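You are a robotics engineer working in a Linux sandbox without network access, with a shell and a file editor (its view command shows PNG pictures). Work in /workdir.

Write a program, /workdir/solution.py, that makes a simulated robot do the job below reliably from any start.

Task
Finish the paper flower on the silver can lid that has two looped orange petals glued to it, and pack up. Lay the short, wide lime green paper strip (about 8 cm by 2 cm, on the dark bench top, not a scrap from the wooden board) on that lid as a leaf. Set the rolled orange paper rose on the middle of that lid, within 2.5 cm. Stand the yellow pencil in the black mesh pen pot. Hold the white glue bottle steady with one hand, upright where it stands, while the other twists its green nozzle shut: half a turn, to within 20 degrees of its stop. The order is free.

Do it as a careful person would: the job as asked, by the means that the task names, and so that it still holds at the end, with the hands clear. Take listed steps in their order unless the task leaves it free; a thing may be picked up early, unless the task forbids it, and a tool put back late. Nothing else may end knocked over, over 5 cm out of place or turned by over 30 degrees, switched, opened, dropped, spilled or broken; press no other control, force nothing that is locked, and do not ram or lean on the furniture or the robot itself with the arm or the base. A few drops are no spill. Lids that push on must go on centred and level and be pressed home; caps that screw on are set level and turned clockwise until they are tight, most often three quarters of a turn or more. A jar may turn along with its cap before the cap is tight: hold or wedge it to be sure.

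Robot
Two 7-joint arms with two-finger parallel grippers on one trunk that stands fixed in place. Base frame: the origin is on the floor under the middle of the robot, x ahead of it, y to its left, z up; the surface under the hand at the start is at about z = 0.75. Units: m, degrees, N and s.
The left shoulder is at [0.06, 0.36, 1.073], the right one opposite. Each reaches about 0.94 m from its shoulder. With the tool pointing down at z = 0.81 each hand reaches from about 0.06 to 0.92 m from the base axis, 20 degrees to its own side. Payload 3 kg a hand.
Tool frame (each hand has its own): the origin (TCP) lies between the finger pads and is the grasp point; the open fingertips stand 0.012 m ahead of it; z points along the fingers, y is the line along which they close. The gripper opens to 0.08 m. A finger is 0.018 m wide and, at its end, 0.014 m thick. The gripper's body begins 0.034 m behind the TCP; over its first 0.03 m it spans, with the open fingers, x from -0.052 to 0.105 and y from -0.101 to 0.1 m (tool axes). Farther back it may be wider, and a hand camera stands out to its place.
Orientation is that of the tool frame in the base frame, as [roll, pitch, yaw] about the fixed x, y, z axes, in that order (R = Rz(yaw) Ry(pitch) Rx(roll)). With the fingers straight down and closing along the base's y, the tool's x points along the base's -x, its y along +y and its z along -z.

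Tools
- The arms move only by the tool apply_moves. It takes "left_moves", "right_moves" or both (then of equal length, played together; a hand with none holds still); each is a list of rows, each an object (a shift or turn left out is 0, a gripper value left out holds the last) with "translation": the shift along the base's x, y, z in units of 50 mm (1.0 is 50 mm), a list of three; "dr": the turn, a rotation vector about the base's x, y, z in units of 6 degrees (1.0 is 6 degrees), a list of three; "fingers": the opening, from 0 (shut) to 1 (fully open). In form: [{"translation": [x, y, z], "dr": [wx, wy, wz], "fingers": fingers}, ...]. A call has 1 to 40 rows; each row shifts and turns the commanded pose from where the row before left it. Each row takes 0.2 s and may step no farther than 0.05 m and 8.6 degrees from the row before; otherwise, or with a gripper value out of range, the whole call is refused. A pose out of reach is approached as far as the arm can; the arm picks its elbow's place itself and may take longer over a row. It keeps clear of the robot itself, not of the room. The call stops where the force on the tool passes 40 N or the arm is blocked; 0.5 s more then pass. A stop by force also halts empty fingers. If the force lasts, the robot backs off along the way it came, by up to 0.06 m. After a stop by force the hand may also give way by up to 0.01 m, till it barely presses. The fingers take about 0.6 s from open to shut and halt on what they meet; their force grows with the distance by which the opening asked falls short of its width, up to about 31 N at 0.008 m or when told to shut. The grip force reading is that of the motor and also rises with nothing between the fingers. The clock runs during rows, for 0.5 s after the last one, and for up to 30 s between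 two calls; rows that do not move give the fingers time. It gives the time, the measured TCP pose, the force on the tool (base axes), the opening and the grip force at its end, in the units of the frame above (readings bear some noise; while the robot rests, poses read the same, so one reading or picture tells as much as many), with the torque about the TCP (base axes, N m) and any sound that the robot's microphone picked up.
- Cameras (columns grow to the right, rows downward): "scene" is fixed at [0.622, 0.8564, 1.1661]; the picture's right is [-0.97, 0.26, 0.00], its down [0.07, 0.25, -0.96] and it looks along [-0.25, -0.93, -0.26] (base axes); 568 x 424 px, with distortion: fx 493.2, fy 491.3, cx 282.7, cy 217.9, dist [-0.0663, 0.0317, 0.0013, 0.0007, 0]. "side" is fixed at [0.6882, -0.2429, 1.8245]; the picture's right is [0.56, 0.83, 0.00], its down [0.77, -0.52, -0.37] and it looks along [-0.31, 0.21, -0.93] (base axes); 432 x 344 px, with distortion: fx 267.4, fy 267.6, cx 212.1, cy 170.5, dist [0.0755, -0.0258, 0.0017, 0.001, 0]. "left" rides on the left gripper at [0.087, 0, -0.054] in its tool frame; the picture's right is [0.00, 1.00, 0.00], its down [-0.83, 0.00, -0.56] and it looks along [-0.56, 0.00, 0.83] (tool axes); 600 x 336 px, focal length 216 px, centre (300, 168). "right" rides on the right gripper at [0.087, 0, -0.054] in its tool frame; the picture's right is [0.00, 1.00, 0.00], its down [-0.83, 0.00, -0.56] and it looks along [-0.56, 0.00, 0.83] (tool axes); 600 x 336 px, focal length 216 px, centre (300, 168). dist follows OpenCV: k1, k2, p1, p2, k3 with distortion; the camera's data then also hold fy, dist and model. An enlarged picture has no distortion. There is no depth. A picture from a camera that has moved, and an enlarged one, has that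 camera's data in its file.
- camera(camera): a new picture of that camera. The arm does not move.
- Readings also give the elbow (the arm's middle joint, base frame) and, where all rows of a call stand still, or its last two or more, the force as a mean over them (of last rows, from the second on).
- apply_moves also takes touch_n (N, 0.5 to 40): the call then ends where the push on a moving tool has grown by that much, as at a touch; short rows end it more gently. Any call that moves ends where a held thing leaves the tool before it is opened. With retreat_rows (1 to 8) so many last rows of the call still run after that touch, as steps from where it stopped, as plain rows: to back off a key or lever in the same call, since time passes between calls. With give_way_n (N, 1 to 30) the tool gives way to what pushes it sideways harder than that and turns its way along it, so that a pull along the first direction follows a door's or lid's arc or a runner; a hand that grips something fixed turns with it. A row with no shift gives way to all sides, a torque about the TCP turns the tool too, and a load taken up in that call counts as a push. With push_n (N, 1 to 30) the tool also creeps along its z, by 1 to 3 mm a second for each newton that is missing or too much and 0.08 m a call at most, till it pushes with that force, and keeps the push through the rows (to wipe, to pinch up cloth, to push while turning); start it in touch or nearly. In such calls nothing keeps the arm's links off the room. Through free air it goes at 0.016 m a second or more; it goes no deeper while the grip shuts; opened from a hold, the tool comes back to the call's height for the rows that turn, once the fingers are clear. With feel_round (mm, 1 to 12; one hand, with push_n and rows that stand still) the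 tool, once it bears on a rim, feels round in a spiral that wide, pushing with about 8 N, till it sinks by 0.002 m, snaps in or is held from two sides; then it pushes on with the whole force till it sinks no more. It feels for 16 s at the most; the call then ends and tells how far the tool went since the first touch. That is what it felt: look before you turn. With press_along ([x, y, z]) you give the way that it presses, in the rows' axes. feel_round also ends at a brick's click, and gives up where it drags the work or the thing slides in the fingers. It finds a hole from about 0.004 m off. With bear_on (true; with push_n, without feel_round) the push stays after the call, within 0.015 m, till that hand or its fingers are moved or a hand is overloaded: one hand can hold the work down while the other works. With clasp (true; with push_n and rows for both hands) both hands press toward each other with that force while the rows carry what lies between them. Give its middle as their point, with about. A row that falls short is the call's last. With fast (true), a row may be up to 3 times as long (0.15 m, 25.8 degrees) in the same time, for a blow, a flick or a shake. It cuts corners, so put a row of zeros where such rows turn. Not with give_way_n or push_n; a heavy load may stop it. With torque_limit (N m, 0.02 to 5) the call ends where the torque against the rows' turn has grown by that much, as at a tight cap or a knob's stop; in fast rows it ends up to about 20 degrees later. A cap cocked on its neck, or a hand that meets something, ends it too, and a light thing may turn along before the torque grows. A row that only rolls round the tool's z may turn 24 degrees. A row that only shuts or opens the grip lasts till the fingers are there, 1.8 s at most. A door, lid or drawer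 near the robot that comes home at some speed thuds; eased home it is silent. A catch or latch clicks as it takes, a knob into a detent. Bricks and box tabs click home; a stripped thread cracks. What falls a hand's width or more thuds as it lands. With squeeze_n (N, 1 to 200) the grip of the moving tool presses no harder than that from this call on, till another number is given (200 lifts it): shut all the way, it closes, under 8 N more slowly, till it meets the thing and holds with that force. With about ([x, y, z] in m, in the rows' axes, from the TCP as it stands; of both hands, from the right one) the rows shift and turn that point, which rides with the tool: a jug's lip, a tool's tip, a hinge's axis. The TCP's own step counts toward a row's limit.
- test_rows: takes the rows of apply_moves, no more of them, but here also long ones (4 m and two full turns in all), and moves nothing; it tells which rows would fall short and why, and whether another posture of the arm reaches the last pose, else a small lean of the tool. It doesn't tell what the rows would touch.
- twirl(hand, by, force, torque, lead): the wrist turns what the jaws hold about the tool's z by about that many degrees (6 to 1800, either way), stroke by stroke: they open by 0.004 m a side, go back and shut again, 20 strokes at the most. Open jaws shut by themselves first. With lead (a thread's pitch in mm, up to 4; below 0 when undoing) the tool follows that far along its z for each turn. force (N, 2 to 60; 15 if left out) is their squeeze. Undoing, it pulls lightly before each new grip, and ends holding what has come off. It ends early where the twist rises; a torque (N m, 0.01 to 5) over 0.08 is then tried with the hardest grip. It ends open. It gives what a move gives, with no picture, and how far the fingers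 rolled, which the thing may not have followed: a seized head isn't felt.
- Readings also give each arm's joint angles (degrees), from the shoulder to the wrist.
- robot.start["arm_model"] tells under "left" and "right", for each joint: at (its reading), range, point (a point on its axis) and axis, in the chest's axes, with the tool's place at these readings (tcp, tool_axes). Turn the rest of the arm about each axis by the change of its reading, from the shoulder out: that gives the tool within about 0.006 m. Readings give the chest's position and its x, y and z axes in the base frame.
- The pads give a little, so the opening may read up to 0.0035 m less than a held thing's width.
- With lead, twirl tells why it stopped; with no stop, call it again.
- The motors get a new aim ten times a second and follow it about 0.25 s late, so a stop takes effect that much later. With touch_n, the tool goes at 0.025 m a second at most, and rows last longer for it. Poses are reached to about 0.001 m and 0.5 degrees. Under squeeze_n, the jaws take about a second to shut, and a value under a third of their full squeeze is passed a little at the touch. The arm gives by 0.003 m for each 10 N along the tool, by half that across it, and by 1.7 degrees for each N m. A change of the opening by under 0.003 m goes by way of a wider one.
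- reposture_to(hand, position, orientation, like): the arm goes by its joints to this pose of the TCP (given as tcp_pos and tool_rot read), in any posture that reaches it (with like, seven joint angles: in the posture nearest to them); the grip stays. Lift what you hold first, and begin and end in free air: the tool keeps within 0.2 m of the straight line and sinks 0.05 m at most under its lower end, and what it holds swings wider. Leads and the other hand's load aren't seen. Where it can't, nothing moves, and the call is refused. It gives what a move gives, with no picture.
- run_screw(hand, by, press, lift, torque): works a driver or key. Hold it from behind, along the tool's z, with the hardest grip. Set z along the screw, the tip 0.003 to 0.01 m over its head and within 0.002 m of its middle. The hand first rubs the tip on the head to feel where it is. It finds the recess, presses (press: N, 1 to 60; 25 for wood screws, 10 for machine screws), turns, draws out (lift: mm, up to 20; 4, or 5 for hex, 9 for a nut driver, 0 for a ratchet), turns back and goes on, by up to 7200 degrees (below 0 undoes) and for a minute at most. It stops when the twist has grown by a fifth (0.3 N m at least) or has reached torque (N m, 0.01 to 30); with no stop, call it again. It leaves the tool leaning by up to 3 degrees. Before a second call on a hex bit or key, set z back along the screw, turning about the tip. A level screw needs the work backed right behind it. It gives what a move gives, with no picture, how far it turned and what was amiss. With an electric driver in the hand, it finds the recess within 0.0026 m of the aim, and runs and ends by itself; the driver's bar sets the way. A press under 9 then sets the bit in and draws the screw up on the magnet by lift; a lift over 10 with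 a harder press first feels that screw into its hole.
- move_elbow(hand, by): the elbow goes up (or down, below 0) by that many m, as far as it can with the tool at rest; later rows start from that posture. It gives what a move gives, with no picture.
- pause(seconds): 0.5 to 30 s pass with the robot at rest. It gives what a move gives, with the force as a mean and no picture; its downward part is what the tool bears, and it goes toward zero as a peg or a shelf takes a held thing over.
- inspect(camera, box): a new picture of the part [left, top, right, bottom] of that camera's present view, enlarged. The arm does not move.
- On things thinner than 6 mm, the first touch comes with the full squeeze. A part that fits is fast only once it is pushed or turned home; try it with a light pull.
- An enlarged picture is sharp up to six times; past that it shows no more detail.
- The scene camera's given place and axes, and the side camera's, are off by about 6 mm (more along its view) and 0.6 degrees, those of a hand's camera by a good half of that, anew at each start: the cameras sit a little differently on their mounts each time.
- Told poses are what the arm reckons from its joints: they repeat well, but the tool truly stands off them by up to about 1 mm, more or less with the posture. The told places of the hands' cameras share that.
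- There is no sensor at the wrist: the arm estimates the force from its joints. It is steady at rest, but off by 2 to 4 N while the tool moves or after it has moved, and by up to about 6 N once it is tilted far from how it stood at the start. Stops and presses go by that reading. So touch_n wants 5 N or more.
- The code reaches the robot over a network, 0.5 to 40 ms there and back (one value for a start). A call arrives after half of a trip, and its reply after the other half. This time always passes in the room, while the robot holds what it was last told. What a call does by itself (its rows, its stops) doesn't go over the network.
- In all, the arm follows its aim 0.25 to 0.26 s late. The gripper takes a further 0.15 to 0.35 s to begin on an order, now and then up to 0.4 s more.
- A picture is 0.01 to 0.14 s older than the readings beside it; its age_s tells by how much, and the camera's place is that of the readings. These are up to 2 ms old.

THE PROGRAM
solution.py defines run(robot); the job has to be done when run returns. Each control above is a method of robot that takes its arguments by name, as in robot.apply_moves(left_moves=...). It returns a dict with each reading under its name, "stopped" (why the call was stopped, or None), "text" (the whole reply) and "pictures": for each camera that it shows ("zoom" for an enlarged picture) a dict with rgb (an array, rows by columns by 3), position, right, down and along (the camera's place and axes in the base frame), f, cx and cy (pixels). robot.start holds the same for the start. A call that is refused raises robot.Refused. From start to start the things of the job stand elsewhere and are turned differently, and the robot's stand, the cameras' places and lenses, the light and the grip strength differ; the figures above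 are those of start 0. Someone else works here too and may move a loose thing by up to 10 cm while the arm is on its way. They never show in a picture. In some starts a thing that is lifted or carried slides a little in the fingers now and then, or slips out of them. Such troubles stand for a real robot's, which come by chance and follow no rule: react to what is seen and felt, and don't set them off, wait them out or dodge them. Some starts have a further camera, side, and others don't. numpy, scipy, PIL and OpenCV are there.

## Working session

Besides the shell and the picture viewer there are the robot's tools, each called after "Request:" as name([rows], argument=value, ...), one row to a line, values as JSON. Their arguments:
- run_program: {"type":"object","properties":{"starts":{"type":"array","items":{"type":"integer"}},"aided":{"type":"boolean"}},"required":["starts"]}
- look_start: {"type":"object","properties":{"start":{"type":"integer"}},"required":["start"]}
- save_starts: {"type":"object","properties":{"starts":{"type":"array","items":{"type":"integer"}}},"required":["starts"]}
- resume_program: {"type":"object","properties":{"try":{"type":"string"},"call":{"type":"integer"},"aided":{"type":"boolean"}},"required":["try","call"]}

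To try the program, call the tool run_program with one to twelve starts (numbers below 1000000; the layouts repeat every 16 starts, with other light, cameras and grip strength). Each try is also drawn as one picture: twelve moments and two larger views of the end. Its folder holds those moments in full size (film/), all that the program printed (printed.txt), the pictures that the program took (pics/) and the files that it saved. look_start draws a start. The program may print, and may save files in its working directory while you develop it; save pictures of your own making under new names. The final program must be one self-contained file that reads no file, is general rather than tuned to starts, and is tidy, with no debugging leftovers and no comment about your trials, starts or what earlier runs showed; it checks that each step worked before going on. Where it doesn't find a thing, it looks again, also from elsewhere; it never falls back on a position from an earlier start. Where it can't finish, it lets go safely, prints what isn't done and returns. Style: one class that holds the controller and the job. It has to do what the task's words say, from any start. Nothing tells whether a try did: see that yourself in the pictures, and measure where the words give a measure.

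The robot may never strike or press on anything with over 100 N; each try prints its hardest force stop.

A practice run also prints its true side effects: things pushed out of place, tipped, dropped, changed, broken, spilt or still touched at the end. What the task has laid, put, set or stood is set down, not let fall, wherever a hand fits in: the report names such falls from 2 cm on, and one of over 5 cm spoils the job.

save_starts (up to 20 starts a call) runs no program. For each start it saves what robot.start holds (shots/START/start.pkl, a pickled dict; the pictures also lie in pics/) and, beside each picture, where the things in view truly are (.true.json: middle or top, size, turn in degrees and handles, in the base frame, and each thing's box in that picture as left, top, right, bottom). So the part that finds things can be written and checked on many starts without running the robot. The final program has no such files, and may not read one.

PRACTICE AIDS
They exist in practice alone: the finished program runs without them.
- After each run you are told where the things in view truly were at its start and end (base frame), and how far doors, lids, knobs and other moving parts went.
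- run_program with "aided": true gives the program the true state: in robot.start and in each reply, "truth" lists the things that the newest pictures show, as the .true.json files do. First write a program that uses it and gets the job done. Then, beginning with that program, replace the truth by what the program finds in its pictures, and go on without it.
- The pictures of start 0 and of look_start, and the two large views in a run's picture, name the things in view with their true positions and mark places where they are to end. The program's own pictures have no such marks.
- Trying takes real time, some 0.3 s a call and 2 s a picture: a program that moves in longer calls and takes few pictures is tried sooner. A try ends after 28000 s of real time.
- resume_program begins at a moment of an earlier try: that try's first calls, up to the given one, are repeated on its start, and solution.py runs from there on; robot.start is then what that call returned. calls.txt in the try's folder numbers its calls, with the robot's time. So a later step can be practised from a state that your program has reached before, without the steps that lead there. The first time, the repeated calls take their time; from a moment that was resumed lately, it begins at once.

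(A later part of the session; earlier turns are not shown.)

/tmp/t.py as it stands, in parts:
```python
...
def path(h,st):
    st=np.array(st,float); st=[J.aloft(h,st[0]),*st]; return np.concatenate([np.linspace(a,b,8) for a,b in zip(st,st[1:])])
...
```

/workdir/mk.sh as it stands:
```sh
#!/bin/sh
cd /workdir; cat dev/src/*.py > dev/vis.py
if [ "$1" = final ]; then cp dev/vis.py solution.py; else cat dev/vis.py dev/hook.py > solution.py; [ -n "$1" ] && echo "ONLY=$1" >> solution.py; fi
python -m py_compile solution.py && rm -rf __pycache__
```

View /workdir/runs/044_start2306/film.png

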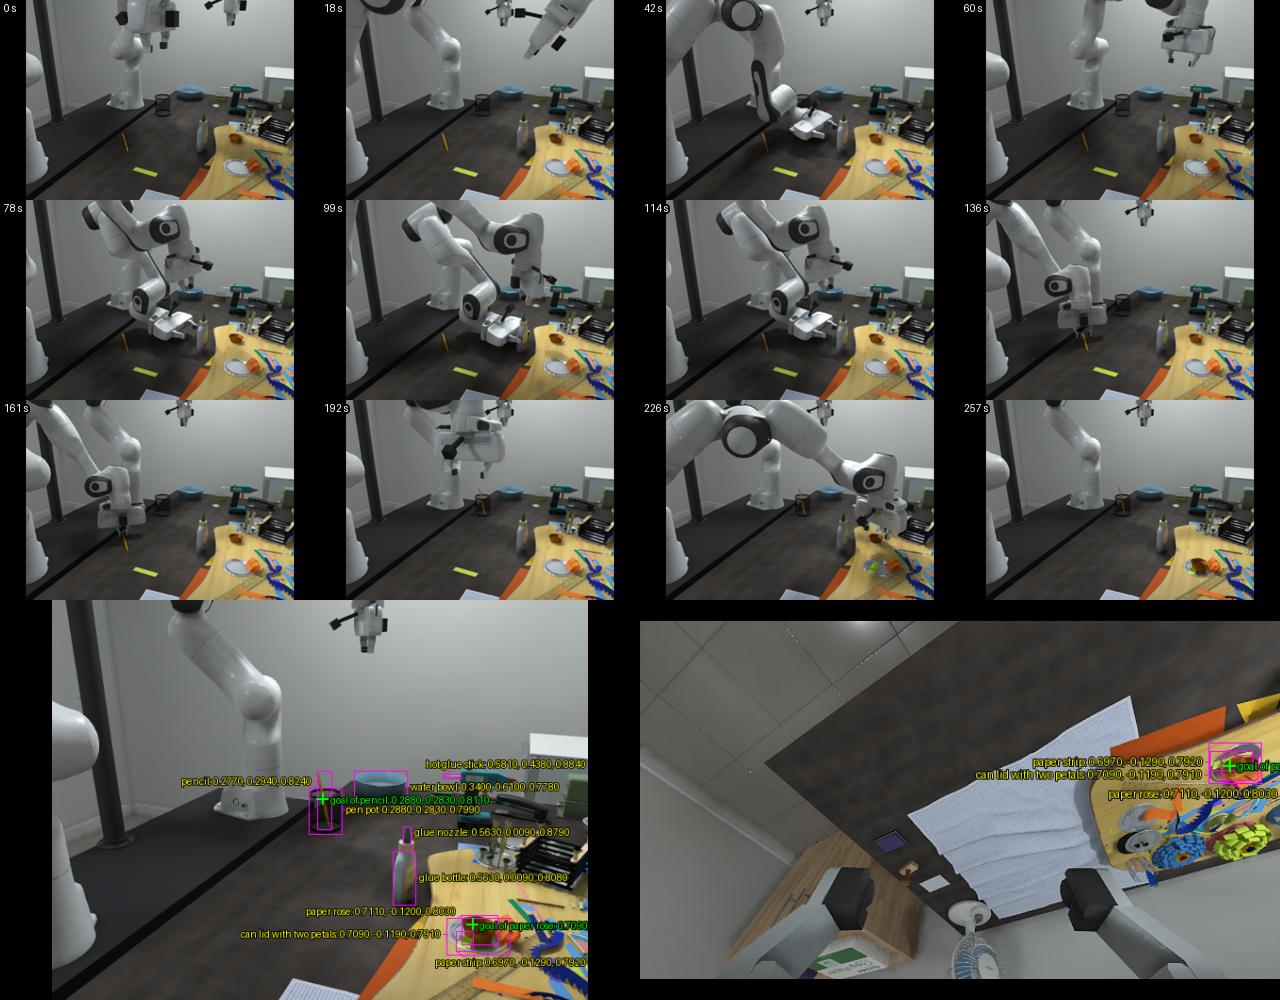

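```bash
cd /workdir && sed -n 66,112p runs/044_start2306/calls.txt | paste - - - ; ls runs/044_start2306/pics | grep png | tr '\n' ' '; ls runs/044_start2306
```

```text
66 106.9 s apply_moves	67 108.0 s apply_moves	68 110.8 s apply_moves
69 110.8 s camera	70 110.9 s inspect	71 112.1 s apply_moves
72 113.6 s apply_moves	73 114.3 s apply_moves	74 114.3 s camera
75 114.4 s inspect	76 115.8 s apply_moves	77 119.1 s reposture_to
78 121.4 s apply_moves	79 129.3 s reposture_to	80 132.0 s reposture_to
81 132.0 s test_rows	82 133.5 s apply_moves	83 133.5 s camera
84 134.8 s apply_moves	85 134.8 s camera	86 136.2 s apply_moves
87 137.9 s apply_moves	88 139.1 s apply_moves	89 140.4 s apply_moves
90 141.7 s apply_moves	91 143.8 s apply_moves	92 146.6 s reposture_to
93 152.8 s reposture_to	94 152.8 s test_rows	95 154.8 s apply_moves
96 154.8 s camera	97 156.2 s apply_moves	98 156.2 s camera
99 157.5 s apply_moves	100 159.2 s apply_moves	101 161.1 s apply_moves
102 164.2 s apply_moves	103 166.9 s apply_moves	104 166.9 s camera
105 168.9 s apply_moves	106 171.6 s apply_moves	107 173.3 s apply_moves
108 174.4 s apply_moves	109 175.7 s apply_moves	110 177.6 s apply_moves
111 180.3 s reposture_to	112 180.3 s test_rows	
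000_left.png 000_right.png 000_scene.png 000_side.png 005_left.png 008_left.png 010_left.png 016_right.png 019_right.png 021_right.png 026_right.png 027_zoom.png 048_left.png 049_zoom.png 061_right.png 062_zoom.png 065_right.png 066_zoom.png 075_right.png 076_zoom.png 085_right.png 086_zoom.png 091_right.png 092_zoom.png 102_right.png 104_right.png 118_right.png 120_right.png 127_right.png 139_right.png 141_right.png 143_right.png 149_right.png 151_right.png 159_right.png 168_right.png 173_right.png 175_right.png 182_right.png 190_right.png 196_right.png calls.txt
film
film.png
pics
printed.txt
solution.py
```

```bash
cd /workdir && cat > solution.py <<'E'
import numpy as np
def run(robot):
    def show(tag, r):
        print(tag, {k:r[k] for k in r if k.startswith("right_") or k in("time","stopped")})
    show("start", robot.start)
    show("pause", robot.pause(seconds=0.5))
    robot.camera(camera="right"); robot.camera(camera="scene")
    show("grip", robot.apply_moves(right_moves=[{"fingers":0.0}]*2, squeeze_n=25))
    robot.camera(camera="right")
E
python3 - <<'E'
import cv2,numpy as np
d='/workdir/runs/044_start2306/pics/'
ims=[]
for n in ('102_right','104_right','118_right','120_right'):
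    im=cv2.imread(d+n+'.png'); cv2.putText(im,n,(5,20),0,0.6,(255,255,255),2); ims.append(im)
cv2.imwrite('/workdir/dev/v.png',np.vstack([np.hstack(ims[:2]),np.hstack(ims[2:])]))
E
```

```text
(no output)
```

Request:
resume_program(try="044_start2306", call=87)

```text
start 2306: the program ran to its end; ended at 141 s after 5 calls; force stops 0; side effects: pencil is still touched; picture: runs/045_start2306/film.png
truly, at the start (base frame, m): paper strip middle [0.43, -0.2, 0.75], its own corners [[0.389, -0.189, 0.75], [0.388, -0.209, 0.75], [0.471, -0.211, 0.75], [0.472, -0.192, 0.75]], 100% lying open; can lid with two petals middle [0.709, -0.119, 0.791], turned -90.0 degrees; paper rose middle [0.68, 0.054, 0.801], turned 28.0 degrees; pencil middle [0.27, -0.063, 0.753], turned -51.0 degrees; pen pot middle [0.288, 0.283, 0.799], turned -166.0 degrees; glue bottle middle [0.564, 0.01, 0.808], turned -102.0 degrees; glue nozzle middle [0.564, 0.01, 0.879], turned to 180.0 degrees (shut 0.0, open 180.0); glue gun switch middle [0.621, 0.445, 0.907], slid to 0.0 (shut 0.0, open 0.012); hot glue stick middle [0.581, 0.438, 0.884], slid to 0.0 (shut 0.0, open 0.044); glue bottle collar middle [0.564, 0.01, 0.861], turned -102.0 degrees; tassel stand middle [0.722, 0.167, 0.838], turned -90.0 degrees; glue gun middle [0.671, 0.454, 0.838], turned 10.0 degrees; glue gun trigger middle [0.666, 0.453, 0.849], slid to -0.0 (shut 0.0, open 0.01); paper sheet middle [0.62, -0.22, 0.751], its own corners [[0.59, -0.108, 0.75], [0.567, -0.329, 0.751], [0.654, -0.335, 0.751], [0.671, -0.109, 0.75]], 100% lying open; paper scrap middle [0.674, 0.2, 0.79], its own corners [[0.664, 0.206, 0.79], [0.669, 0.194, 0.79], [0.679, 0.186, 0.79], [0.683, 0.212, 0.79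]], 100% lying open; paper scrap middle [0.692, 0.175, 0.79], its own corners [[0.684, 0.211, 0.79], [0.673, 0.141, 0.79], [0.698, 0.133, 0.79], [0.714, 0.217, 0.79]], 100% lying open
truly, at the end (base frame, m): paper strip middle [0.43, -0.2, 0.75], its own corners [[0.389, -0.189, 0.75], [0.388, -0.209, 0.75], [0.471, -0.211, 0.75], [0.472, -0.192, 0.75]], 100% lying open; can lid with two petals middle [0.709, -0.119, 0.791], turned -90.0 degrees; paper rose middle [0.68, 0.054, 0.801], turned 28.0 degrees; pencil middle [0.271, -0.063, 0.754], turned -50.0 degrees; pen pot middle [0.288, 0.283, 0.799], turned -166.0 degrees; glue bottle middle [0.563, 0.009, 0.808], turned -102.0 degrees; glue nozzle middle [0.563, 0.009, 0.879], turned to 0.0 degrees (shut 0.0, open 180.0); glue bottle collar middle [0.563, 0.009, 0.861], turned -102.0 degrees; paper sheet middle [0.633, -0.049, 0.75], its own corners [[0.616, -0.012, 0.75], [0.598, -0.089, 0.75], [0.652, -0.07, 0.75], [0.666, -0.024, 0.75]], 100% lying open; paper sheet middle [0.62, -0.22, 0.751], its own corners [[0.59, -0.108, 0.75], [0.567, -0.329, 0.751], [0.654, -0.335, 0.751], [0.671, -0.109, 0.75]], 100% lying open; water bowl middle [0.34, 0.61, 0.778], turned -90.0 degrees; hot glue stick middle [0.581, 0.438, 0.884], slid to 0.0 (shut 0.0, open 0.044); glue gun switch middle [0.621, 0.445, 0.907], slid to 0.0 (shut 0.0, open 0.012)
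truly, parts that move: glue nozzle turns from 0 (shut) to 180 (open) degrees: 180 at the start, -0 to 180 on the way, 0 at the end; glue gun switch slides from 0 (shut) to 12 (open) mm: 0 at the start, 0 to 0 on the way, 0 at the end; hot glue stick slides from 0 (shut) to 44 (open) mm: 0 at the start, 0 to 0 on the way, 0 at the end; glue gun trigger slides from 0 (shut) to 10 (open) mm: -0 at the start, -0 to -0 on the way, -0 at the end
start {'stopped': None, 'time': 137.9, 'right_tcp_pos': [0.2451, -0.0314, 0.7645], 'right_tool_rot': [180.0, 12.0, 129.5], 'right_wrist_force': [0.2, 0.7, -0.2], 'right_torque': [-0.19, 0.1, 0.21], 'right_finger_gap': 0.031, 'right_grip_force': 0.1, 'right_joint angles': [-44.4, -41.0, 125.1, 149.2, 61.5, 27.9, 75.9], 'right_elbow': [-0.0669, -0.142, 1.28]}
pause {'stopped': None, 'time': 138.9, 'right_tcp_pos': [0.2451, -0.0314, 0.7645], 'right_tool_rot': [180.0, 12.0, 129.5], 'right_wrist_force': [0.3, 0.8, 0.7], 'right_mean force': [0.08, 0.84, 0.37], 'right_torque': [-0.19, 0.11, 0.23], 'right_finger_gap': 0.031, 'right_grip_force': 0.0, 'right_joint angles': [-44.4, -41.0, 125.0, 149.2, 61.5, 27.9, 75.9], 'right_elbow': [-0.0669, -0.142, 1.28]}
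grip {'stopped': None, 'time': 140.8, 'right_tcp_pos': [0.2451, -0.0319, 0.7643], 'right_tool_rot': [-179.9, 11.9, 129.5], 'right_wrist_force': [-1.2, 0.7, 0.3], 'right_mean force': [-1.01, 0.43, 0.39], 'right_torque': [-0.23, -0.03, 0.2], 'right_finger_gap': 0.0054, 'right_grip_force': 31.1, 'right_joint angles': [-44.4, -40.9, 125.1, 149.3, 61.6, 27.8, 75.7], 'right_elbow': [-0.0662, -0.142, 1.2807]}
```

View /workdir/dev/v.png

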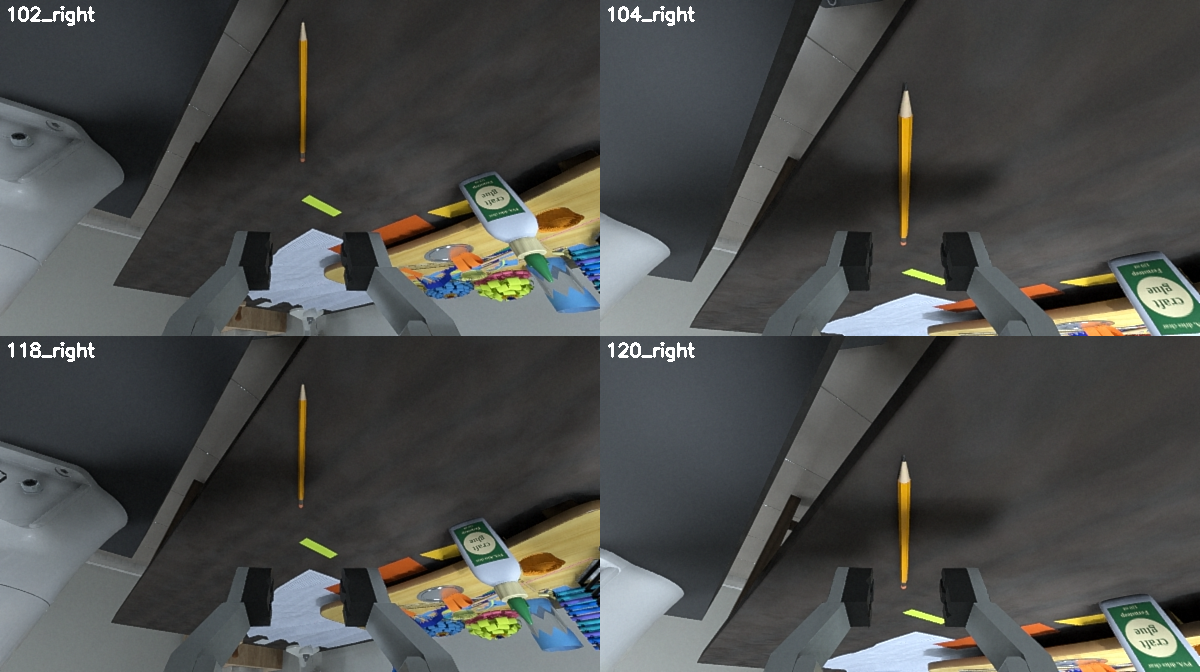

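```bash
cd /workdir && cat > solution.py <<'E'
import numpy as np
def run(robot):
    def show(tag, r):
        print(tag, {k:r[k] for k in r if k.startswith("right_") or k in("time","stopped")})
    show("start", robot.start)
    r=robot.camera(camera="right"); robot.inspect(camera="right", box=[230,200,370,280])
    print([t for t in r.get("truth") or [] if t["name"]=="pencil"])
E
python3 - <<'E'
import cv2,numpy as np,glob,os
for s,out in(('2311','a'),('2314','b')):
    d=f'/workdir/runs/044_start{s}/pics/'
    fs=sorted(f for f in glob.glob(d+'*.png'))
    fs=[f for f in fs if 'zoom' not in f][-15:] if s=='2311' else [f for f in fs if 'zoom' not in f][-20:-5]
    ims=[]
    for f in fs:
        im=cv2.resize(cv2.imread(f),(450,252),interpolation=cv2.INTER_AREA); cv2.putText(im,os.path.basename(f),(5,15),0,0.5,(255,255,255),2); ims.append(im)
    cv2.imwrite(f'/workdir/dev/v{out}.png',np.vstack([np.hstack(ims[i:i+3]) for i in range(0,15,3)]))
E
```

```text
(no output)
```

Request:
resume_program(try="044_start2306", call=88, aided=true)

```text
start 2306: the program ran to its end; ended at 139 s after 2 calls; force stops 1, the hardest at 40 N; side effects: none; picture: runs/046_start2306/film.png
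truly, at the start (base frame, m): paper strip middle [0.43, -0.2, 0.75], its own corners [[0.389, -0.189, 0.75], [0.388, -0.209, 0.75], [0.471, -0.211, 0.75], [0.472, -0.192, 0.75]], 100% lying open; can lid with two petals middle [0.709, -0.119, 0.791], turned -90.0 degrees; paper rose middle [0.68, 0.054, 0.801], turned 28.0 degrees; pencil middle [0.27, -0.063, 0.753], turned -51.0 degrees; pen pot middle [0.288, 0.283, 0.799], turned -166.0 degrees; glue bottle middle [0.564, 0.01, 0.808], turned -102.0 degrees; glue nozzle middle [0.564, 0.01, 0.879], turned to 180.0 degrees (shut 0.0, open 180.0); glue gun switch middle [0.621, 0.445, 0.907], slid to 0.0 (shut 0.0, open 0.012); hot glue stick middle [0.581, 0.438, 0.884], slid to 0.0 (shut 0.0, open 0.044); glue bottle collar middle [0.564, 0.01, 0.861], turned -102.0 degrees; tassel stand middle [0.722, 0.167, 0.838], turned -90.0 degrees; glue gun middle [0.671, 0.454, 0.838], turned 10.0 degrees; glue gun trigger middle [0.666, 0.453, 0.849], slid to -0.0 (shut 0.0, open 0.01); paper sheet middle [0.62, -0.22, 0.751], its own corners [[0.59, -0.108, 0.75], [0.567, -0.329, 0.751], [0.654, -0.335, 0.751], [0.671, -0.109, 0.75]], 100% lying open; paper scrap middle [0.674, 0.2, 0.79], its own corners [[0.664, 0.206, 0.79], [0.669, 0.194, 0.79], [0.679, 0.186, 0.79], [0.683, 0.212, 0.79]], 100% lying open; paper scrap middle [0.692, 0.175, 0.79], its own corners [[0.684, 0.211, 0.79], [0.673, 0.141, 0.79], [0.698, 0.133, 0.79], [0.714, 0.217, 0.79]], 100% lying open
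truly, at the end (base frame, m): paper strip middle [0.43, -0.2, 0.75], its own corners [[0.389, -0.189, 0.75], [0.388, -0.209, 0.75], [0.471, -0.211, 0.75], [0.472, -0.192, 0.75]], 100% lying open; can lid with two petals middle [0.709, -0.119, 0.791], turned -90.0 degrees; paper rose middle [0.68, 0.054, 0.801], turned 28.0 degrees; pencil middle [0.27, -0.063, 0.753], turned -51.0 degrees; pen pot middle [0.288, 0.283, 0.799], turned -166.0 degrees; glue bottle middle [0.563, 0.009, 0.808], turned -102.0 degrees; glue nozzle middle [0.563, 0.009, 0.879], turned to 0.0 degrees (shut 0.0, open 180.0); glue bottle collar middle [0.563, 0.009, 0.861], turned -102.0 degrees; paper sheet middle [0.633, -0.049, 0.75], its own corners [[0.616, -0.012, 0.75], [0.598, -0.089, 0.75], [0.652, -0.07, 0.75], [0.666, -0.024, 0.75]], 100% lying open; paper sheet middle [0.62, -0.22, 0.751], its own corners [[0.59, -0.108, 0.75], [0.567, -0.329, 0.751], [0.654, -0.335, 0.751], [0.671, -0.109, 0.75]], 100% lying open; water bowl middle [0.34, 0.61, 0.778], turned -90.0 degrees; hot glue stick middle [0.581, 0.438, 0.884], slid to 0.0 (shut 0.0, open 0.044); glue gun switch middle [0.621, 0.445, 0.907], slid to 0.0 (shut 0.0, open 0.012)
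truly, parts that move: glue nozzle turns from 0 (shut) to 180 (open) degrees: 180 at the start, 0 to 180 on the way, 0 at the end; glue gun switch slides from 0 (shut) to 12 (open) mm: 0 at the start, 0 to 0 on the way, 0 at the end; hot glue stick slides from 0 (shut) to 44 (open) mm: 0 at the start, 0 to 0 on the way, 0 at the end; glue gun trigger slides from 0 (shut) to 10 (open) mm: -0 at the start, -0 to -0 on the way, -0 at the end
start {'stopped': 'stopped in row 1 (right hand): the force on the tool passed its limit at 40 N (the readings are from after the stop); the commanded pose is now the measured one', 'time': 139.1, 'right_tcp_pos': [0.2448, -0.0313, 0.7642], 'right_tool_rot': [-180.0, 12.0, 129.5], 'right_wrist_force': [0.8, 0.4, 0.8], 'right_mean force': [-0.15, 0.68, 0.95], 'right_torque': [-0.12, 0.23, 0.19], 'right_finger_gap': 0.015, 'right_grip_force': 0.0, 'right_joint angles': [-44.4, -41.0, 125.2, 149.2, 61.6, 27.8, 75.8], 'right_elbow': [-0.0671, -0.1421, 1.2799]}
[{'name': 'pencil', 'centre': [0.27, -0.063, 0.753], 'size': [0.17, 0.007, 0.006], 'yaw': -51.0, 'tilt': 0, 'foot_top_z': [0.75, 0.756]}]
```

View /workdir/dev/va.png

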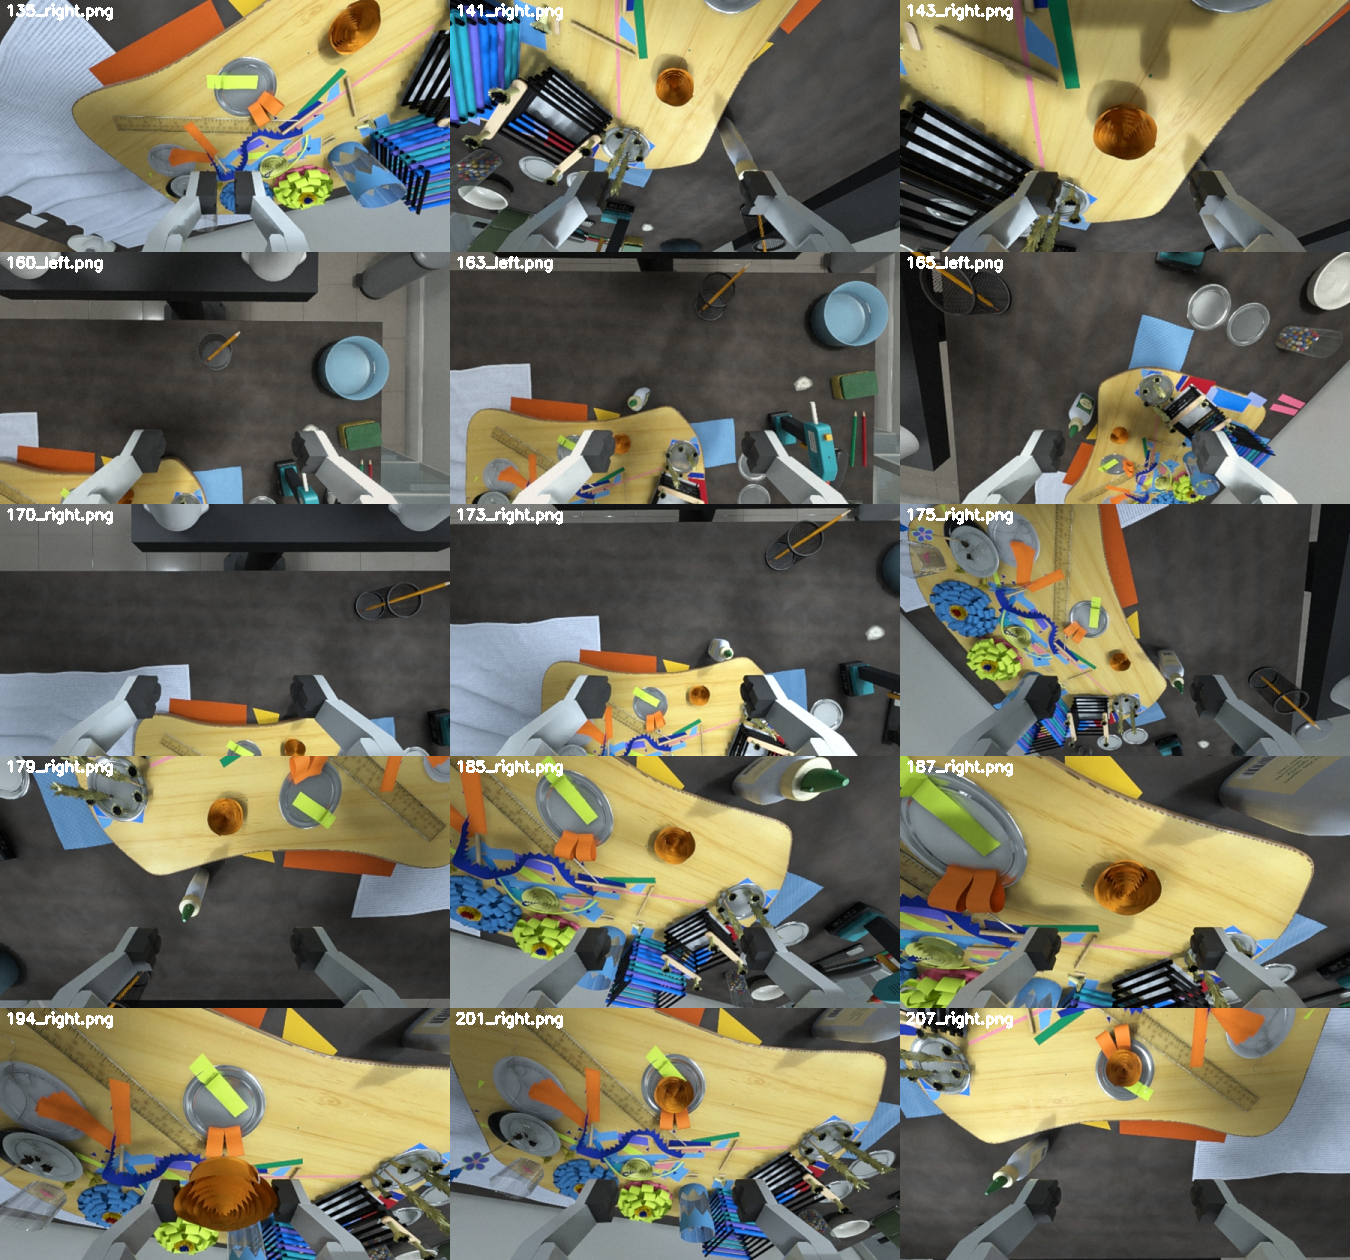

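View /workdir/dev/vb.png

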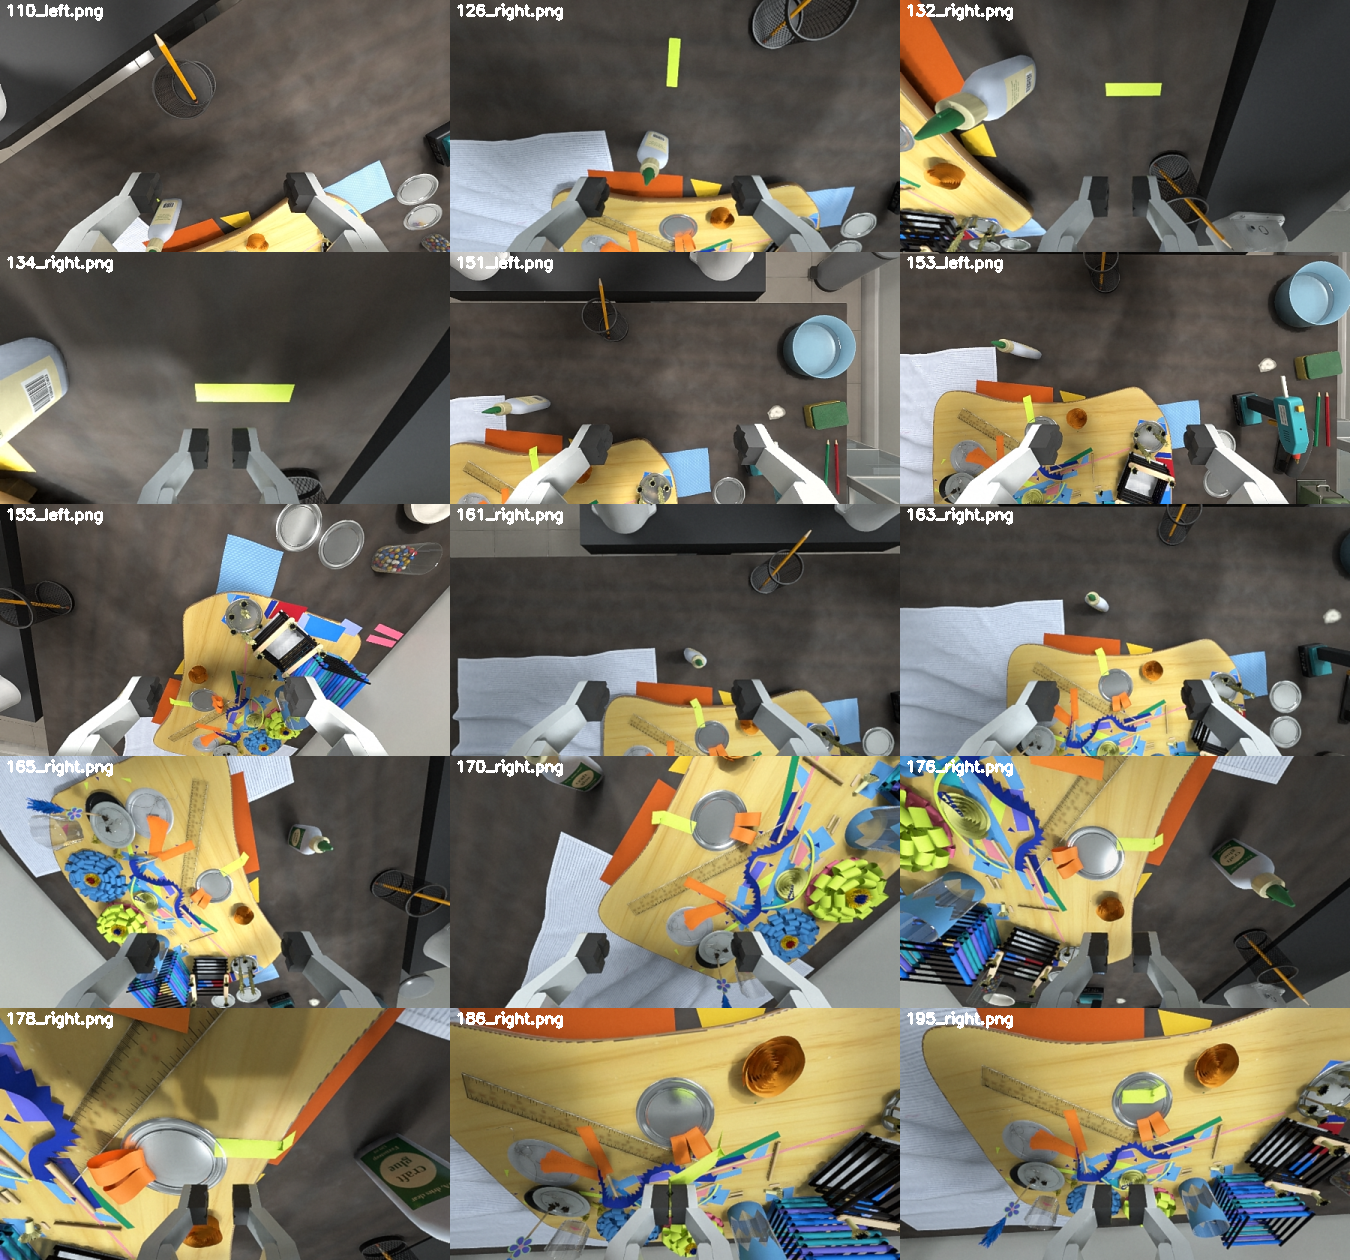

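```bash
cd /workdir && ./mk.sh final && md5sum solution.py runs/044_start2317/solution.py runs/038_start1215/solution.py runs/037_start1200/solution.py && grep -nE "open\(|pickle|truth|\.json" solution.py; tail -4 solution.py; cat runs/03[78]_*/printed.txt runs/044_*/printed.txt | cut -c1-110 | sort | uniq -c
```

```text
371d9e3d3d1d26959e8ede0648e00aa8  solution.py
371d9e3d3d1d26959e8ede0648e00aa8  runs/044_start2317/solution.py
371d9e3d3d1d26959e8ede0648e00aa8  runs/038_start1215/solution.py
371d9e3d3d1d26959e8ede0648e00aa8  runs/037_start1200/solution.py


def run(robot):
    PaperFlowerJob(robot).run()
     28 All done.
      3 Could not yet lay the strip on the lid: the pinch missed the strip
      1 Could not yet lay the strip on the lid: the strip slipped out of the fingers
      1 Could not yet set the rose on the lid: stopped in row 8 (right hand): the held thing left the tool; the comman
      4 Could not yet set the rose on the lid: the rose has moved
      1 Could not yet stand the pencil in the pot: stopped in row 1 (right hand): the force on the tool passed its lim
      4 Could not yet twist the glue nozzle shut: no hand has a clear way there
```

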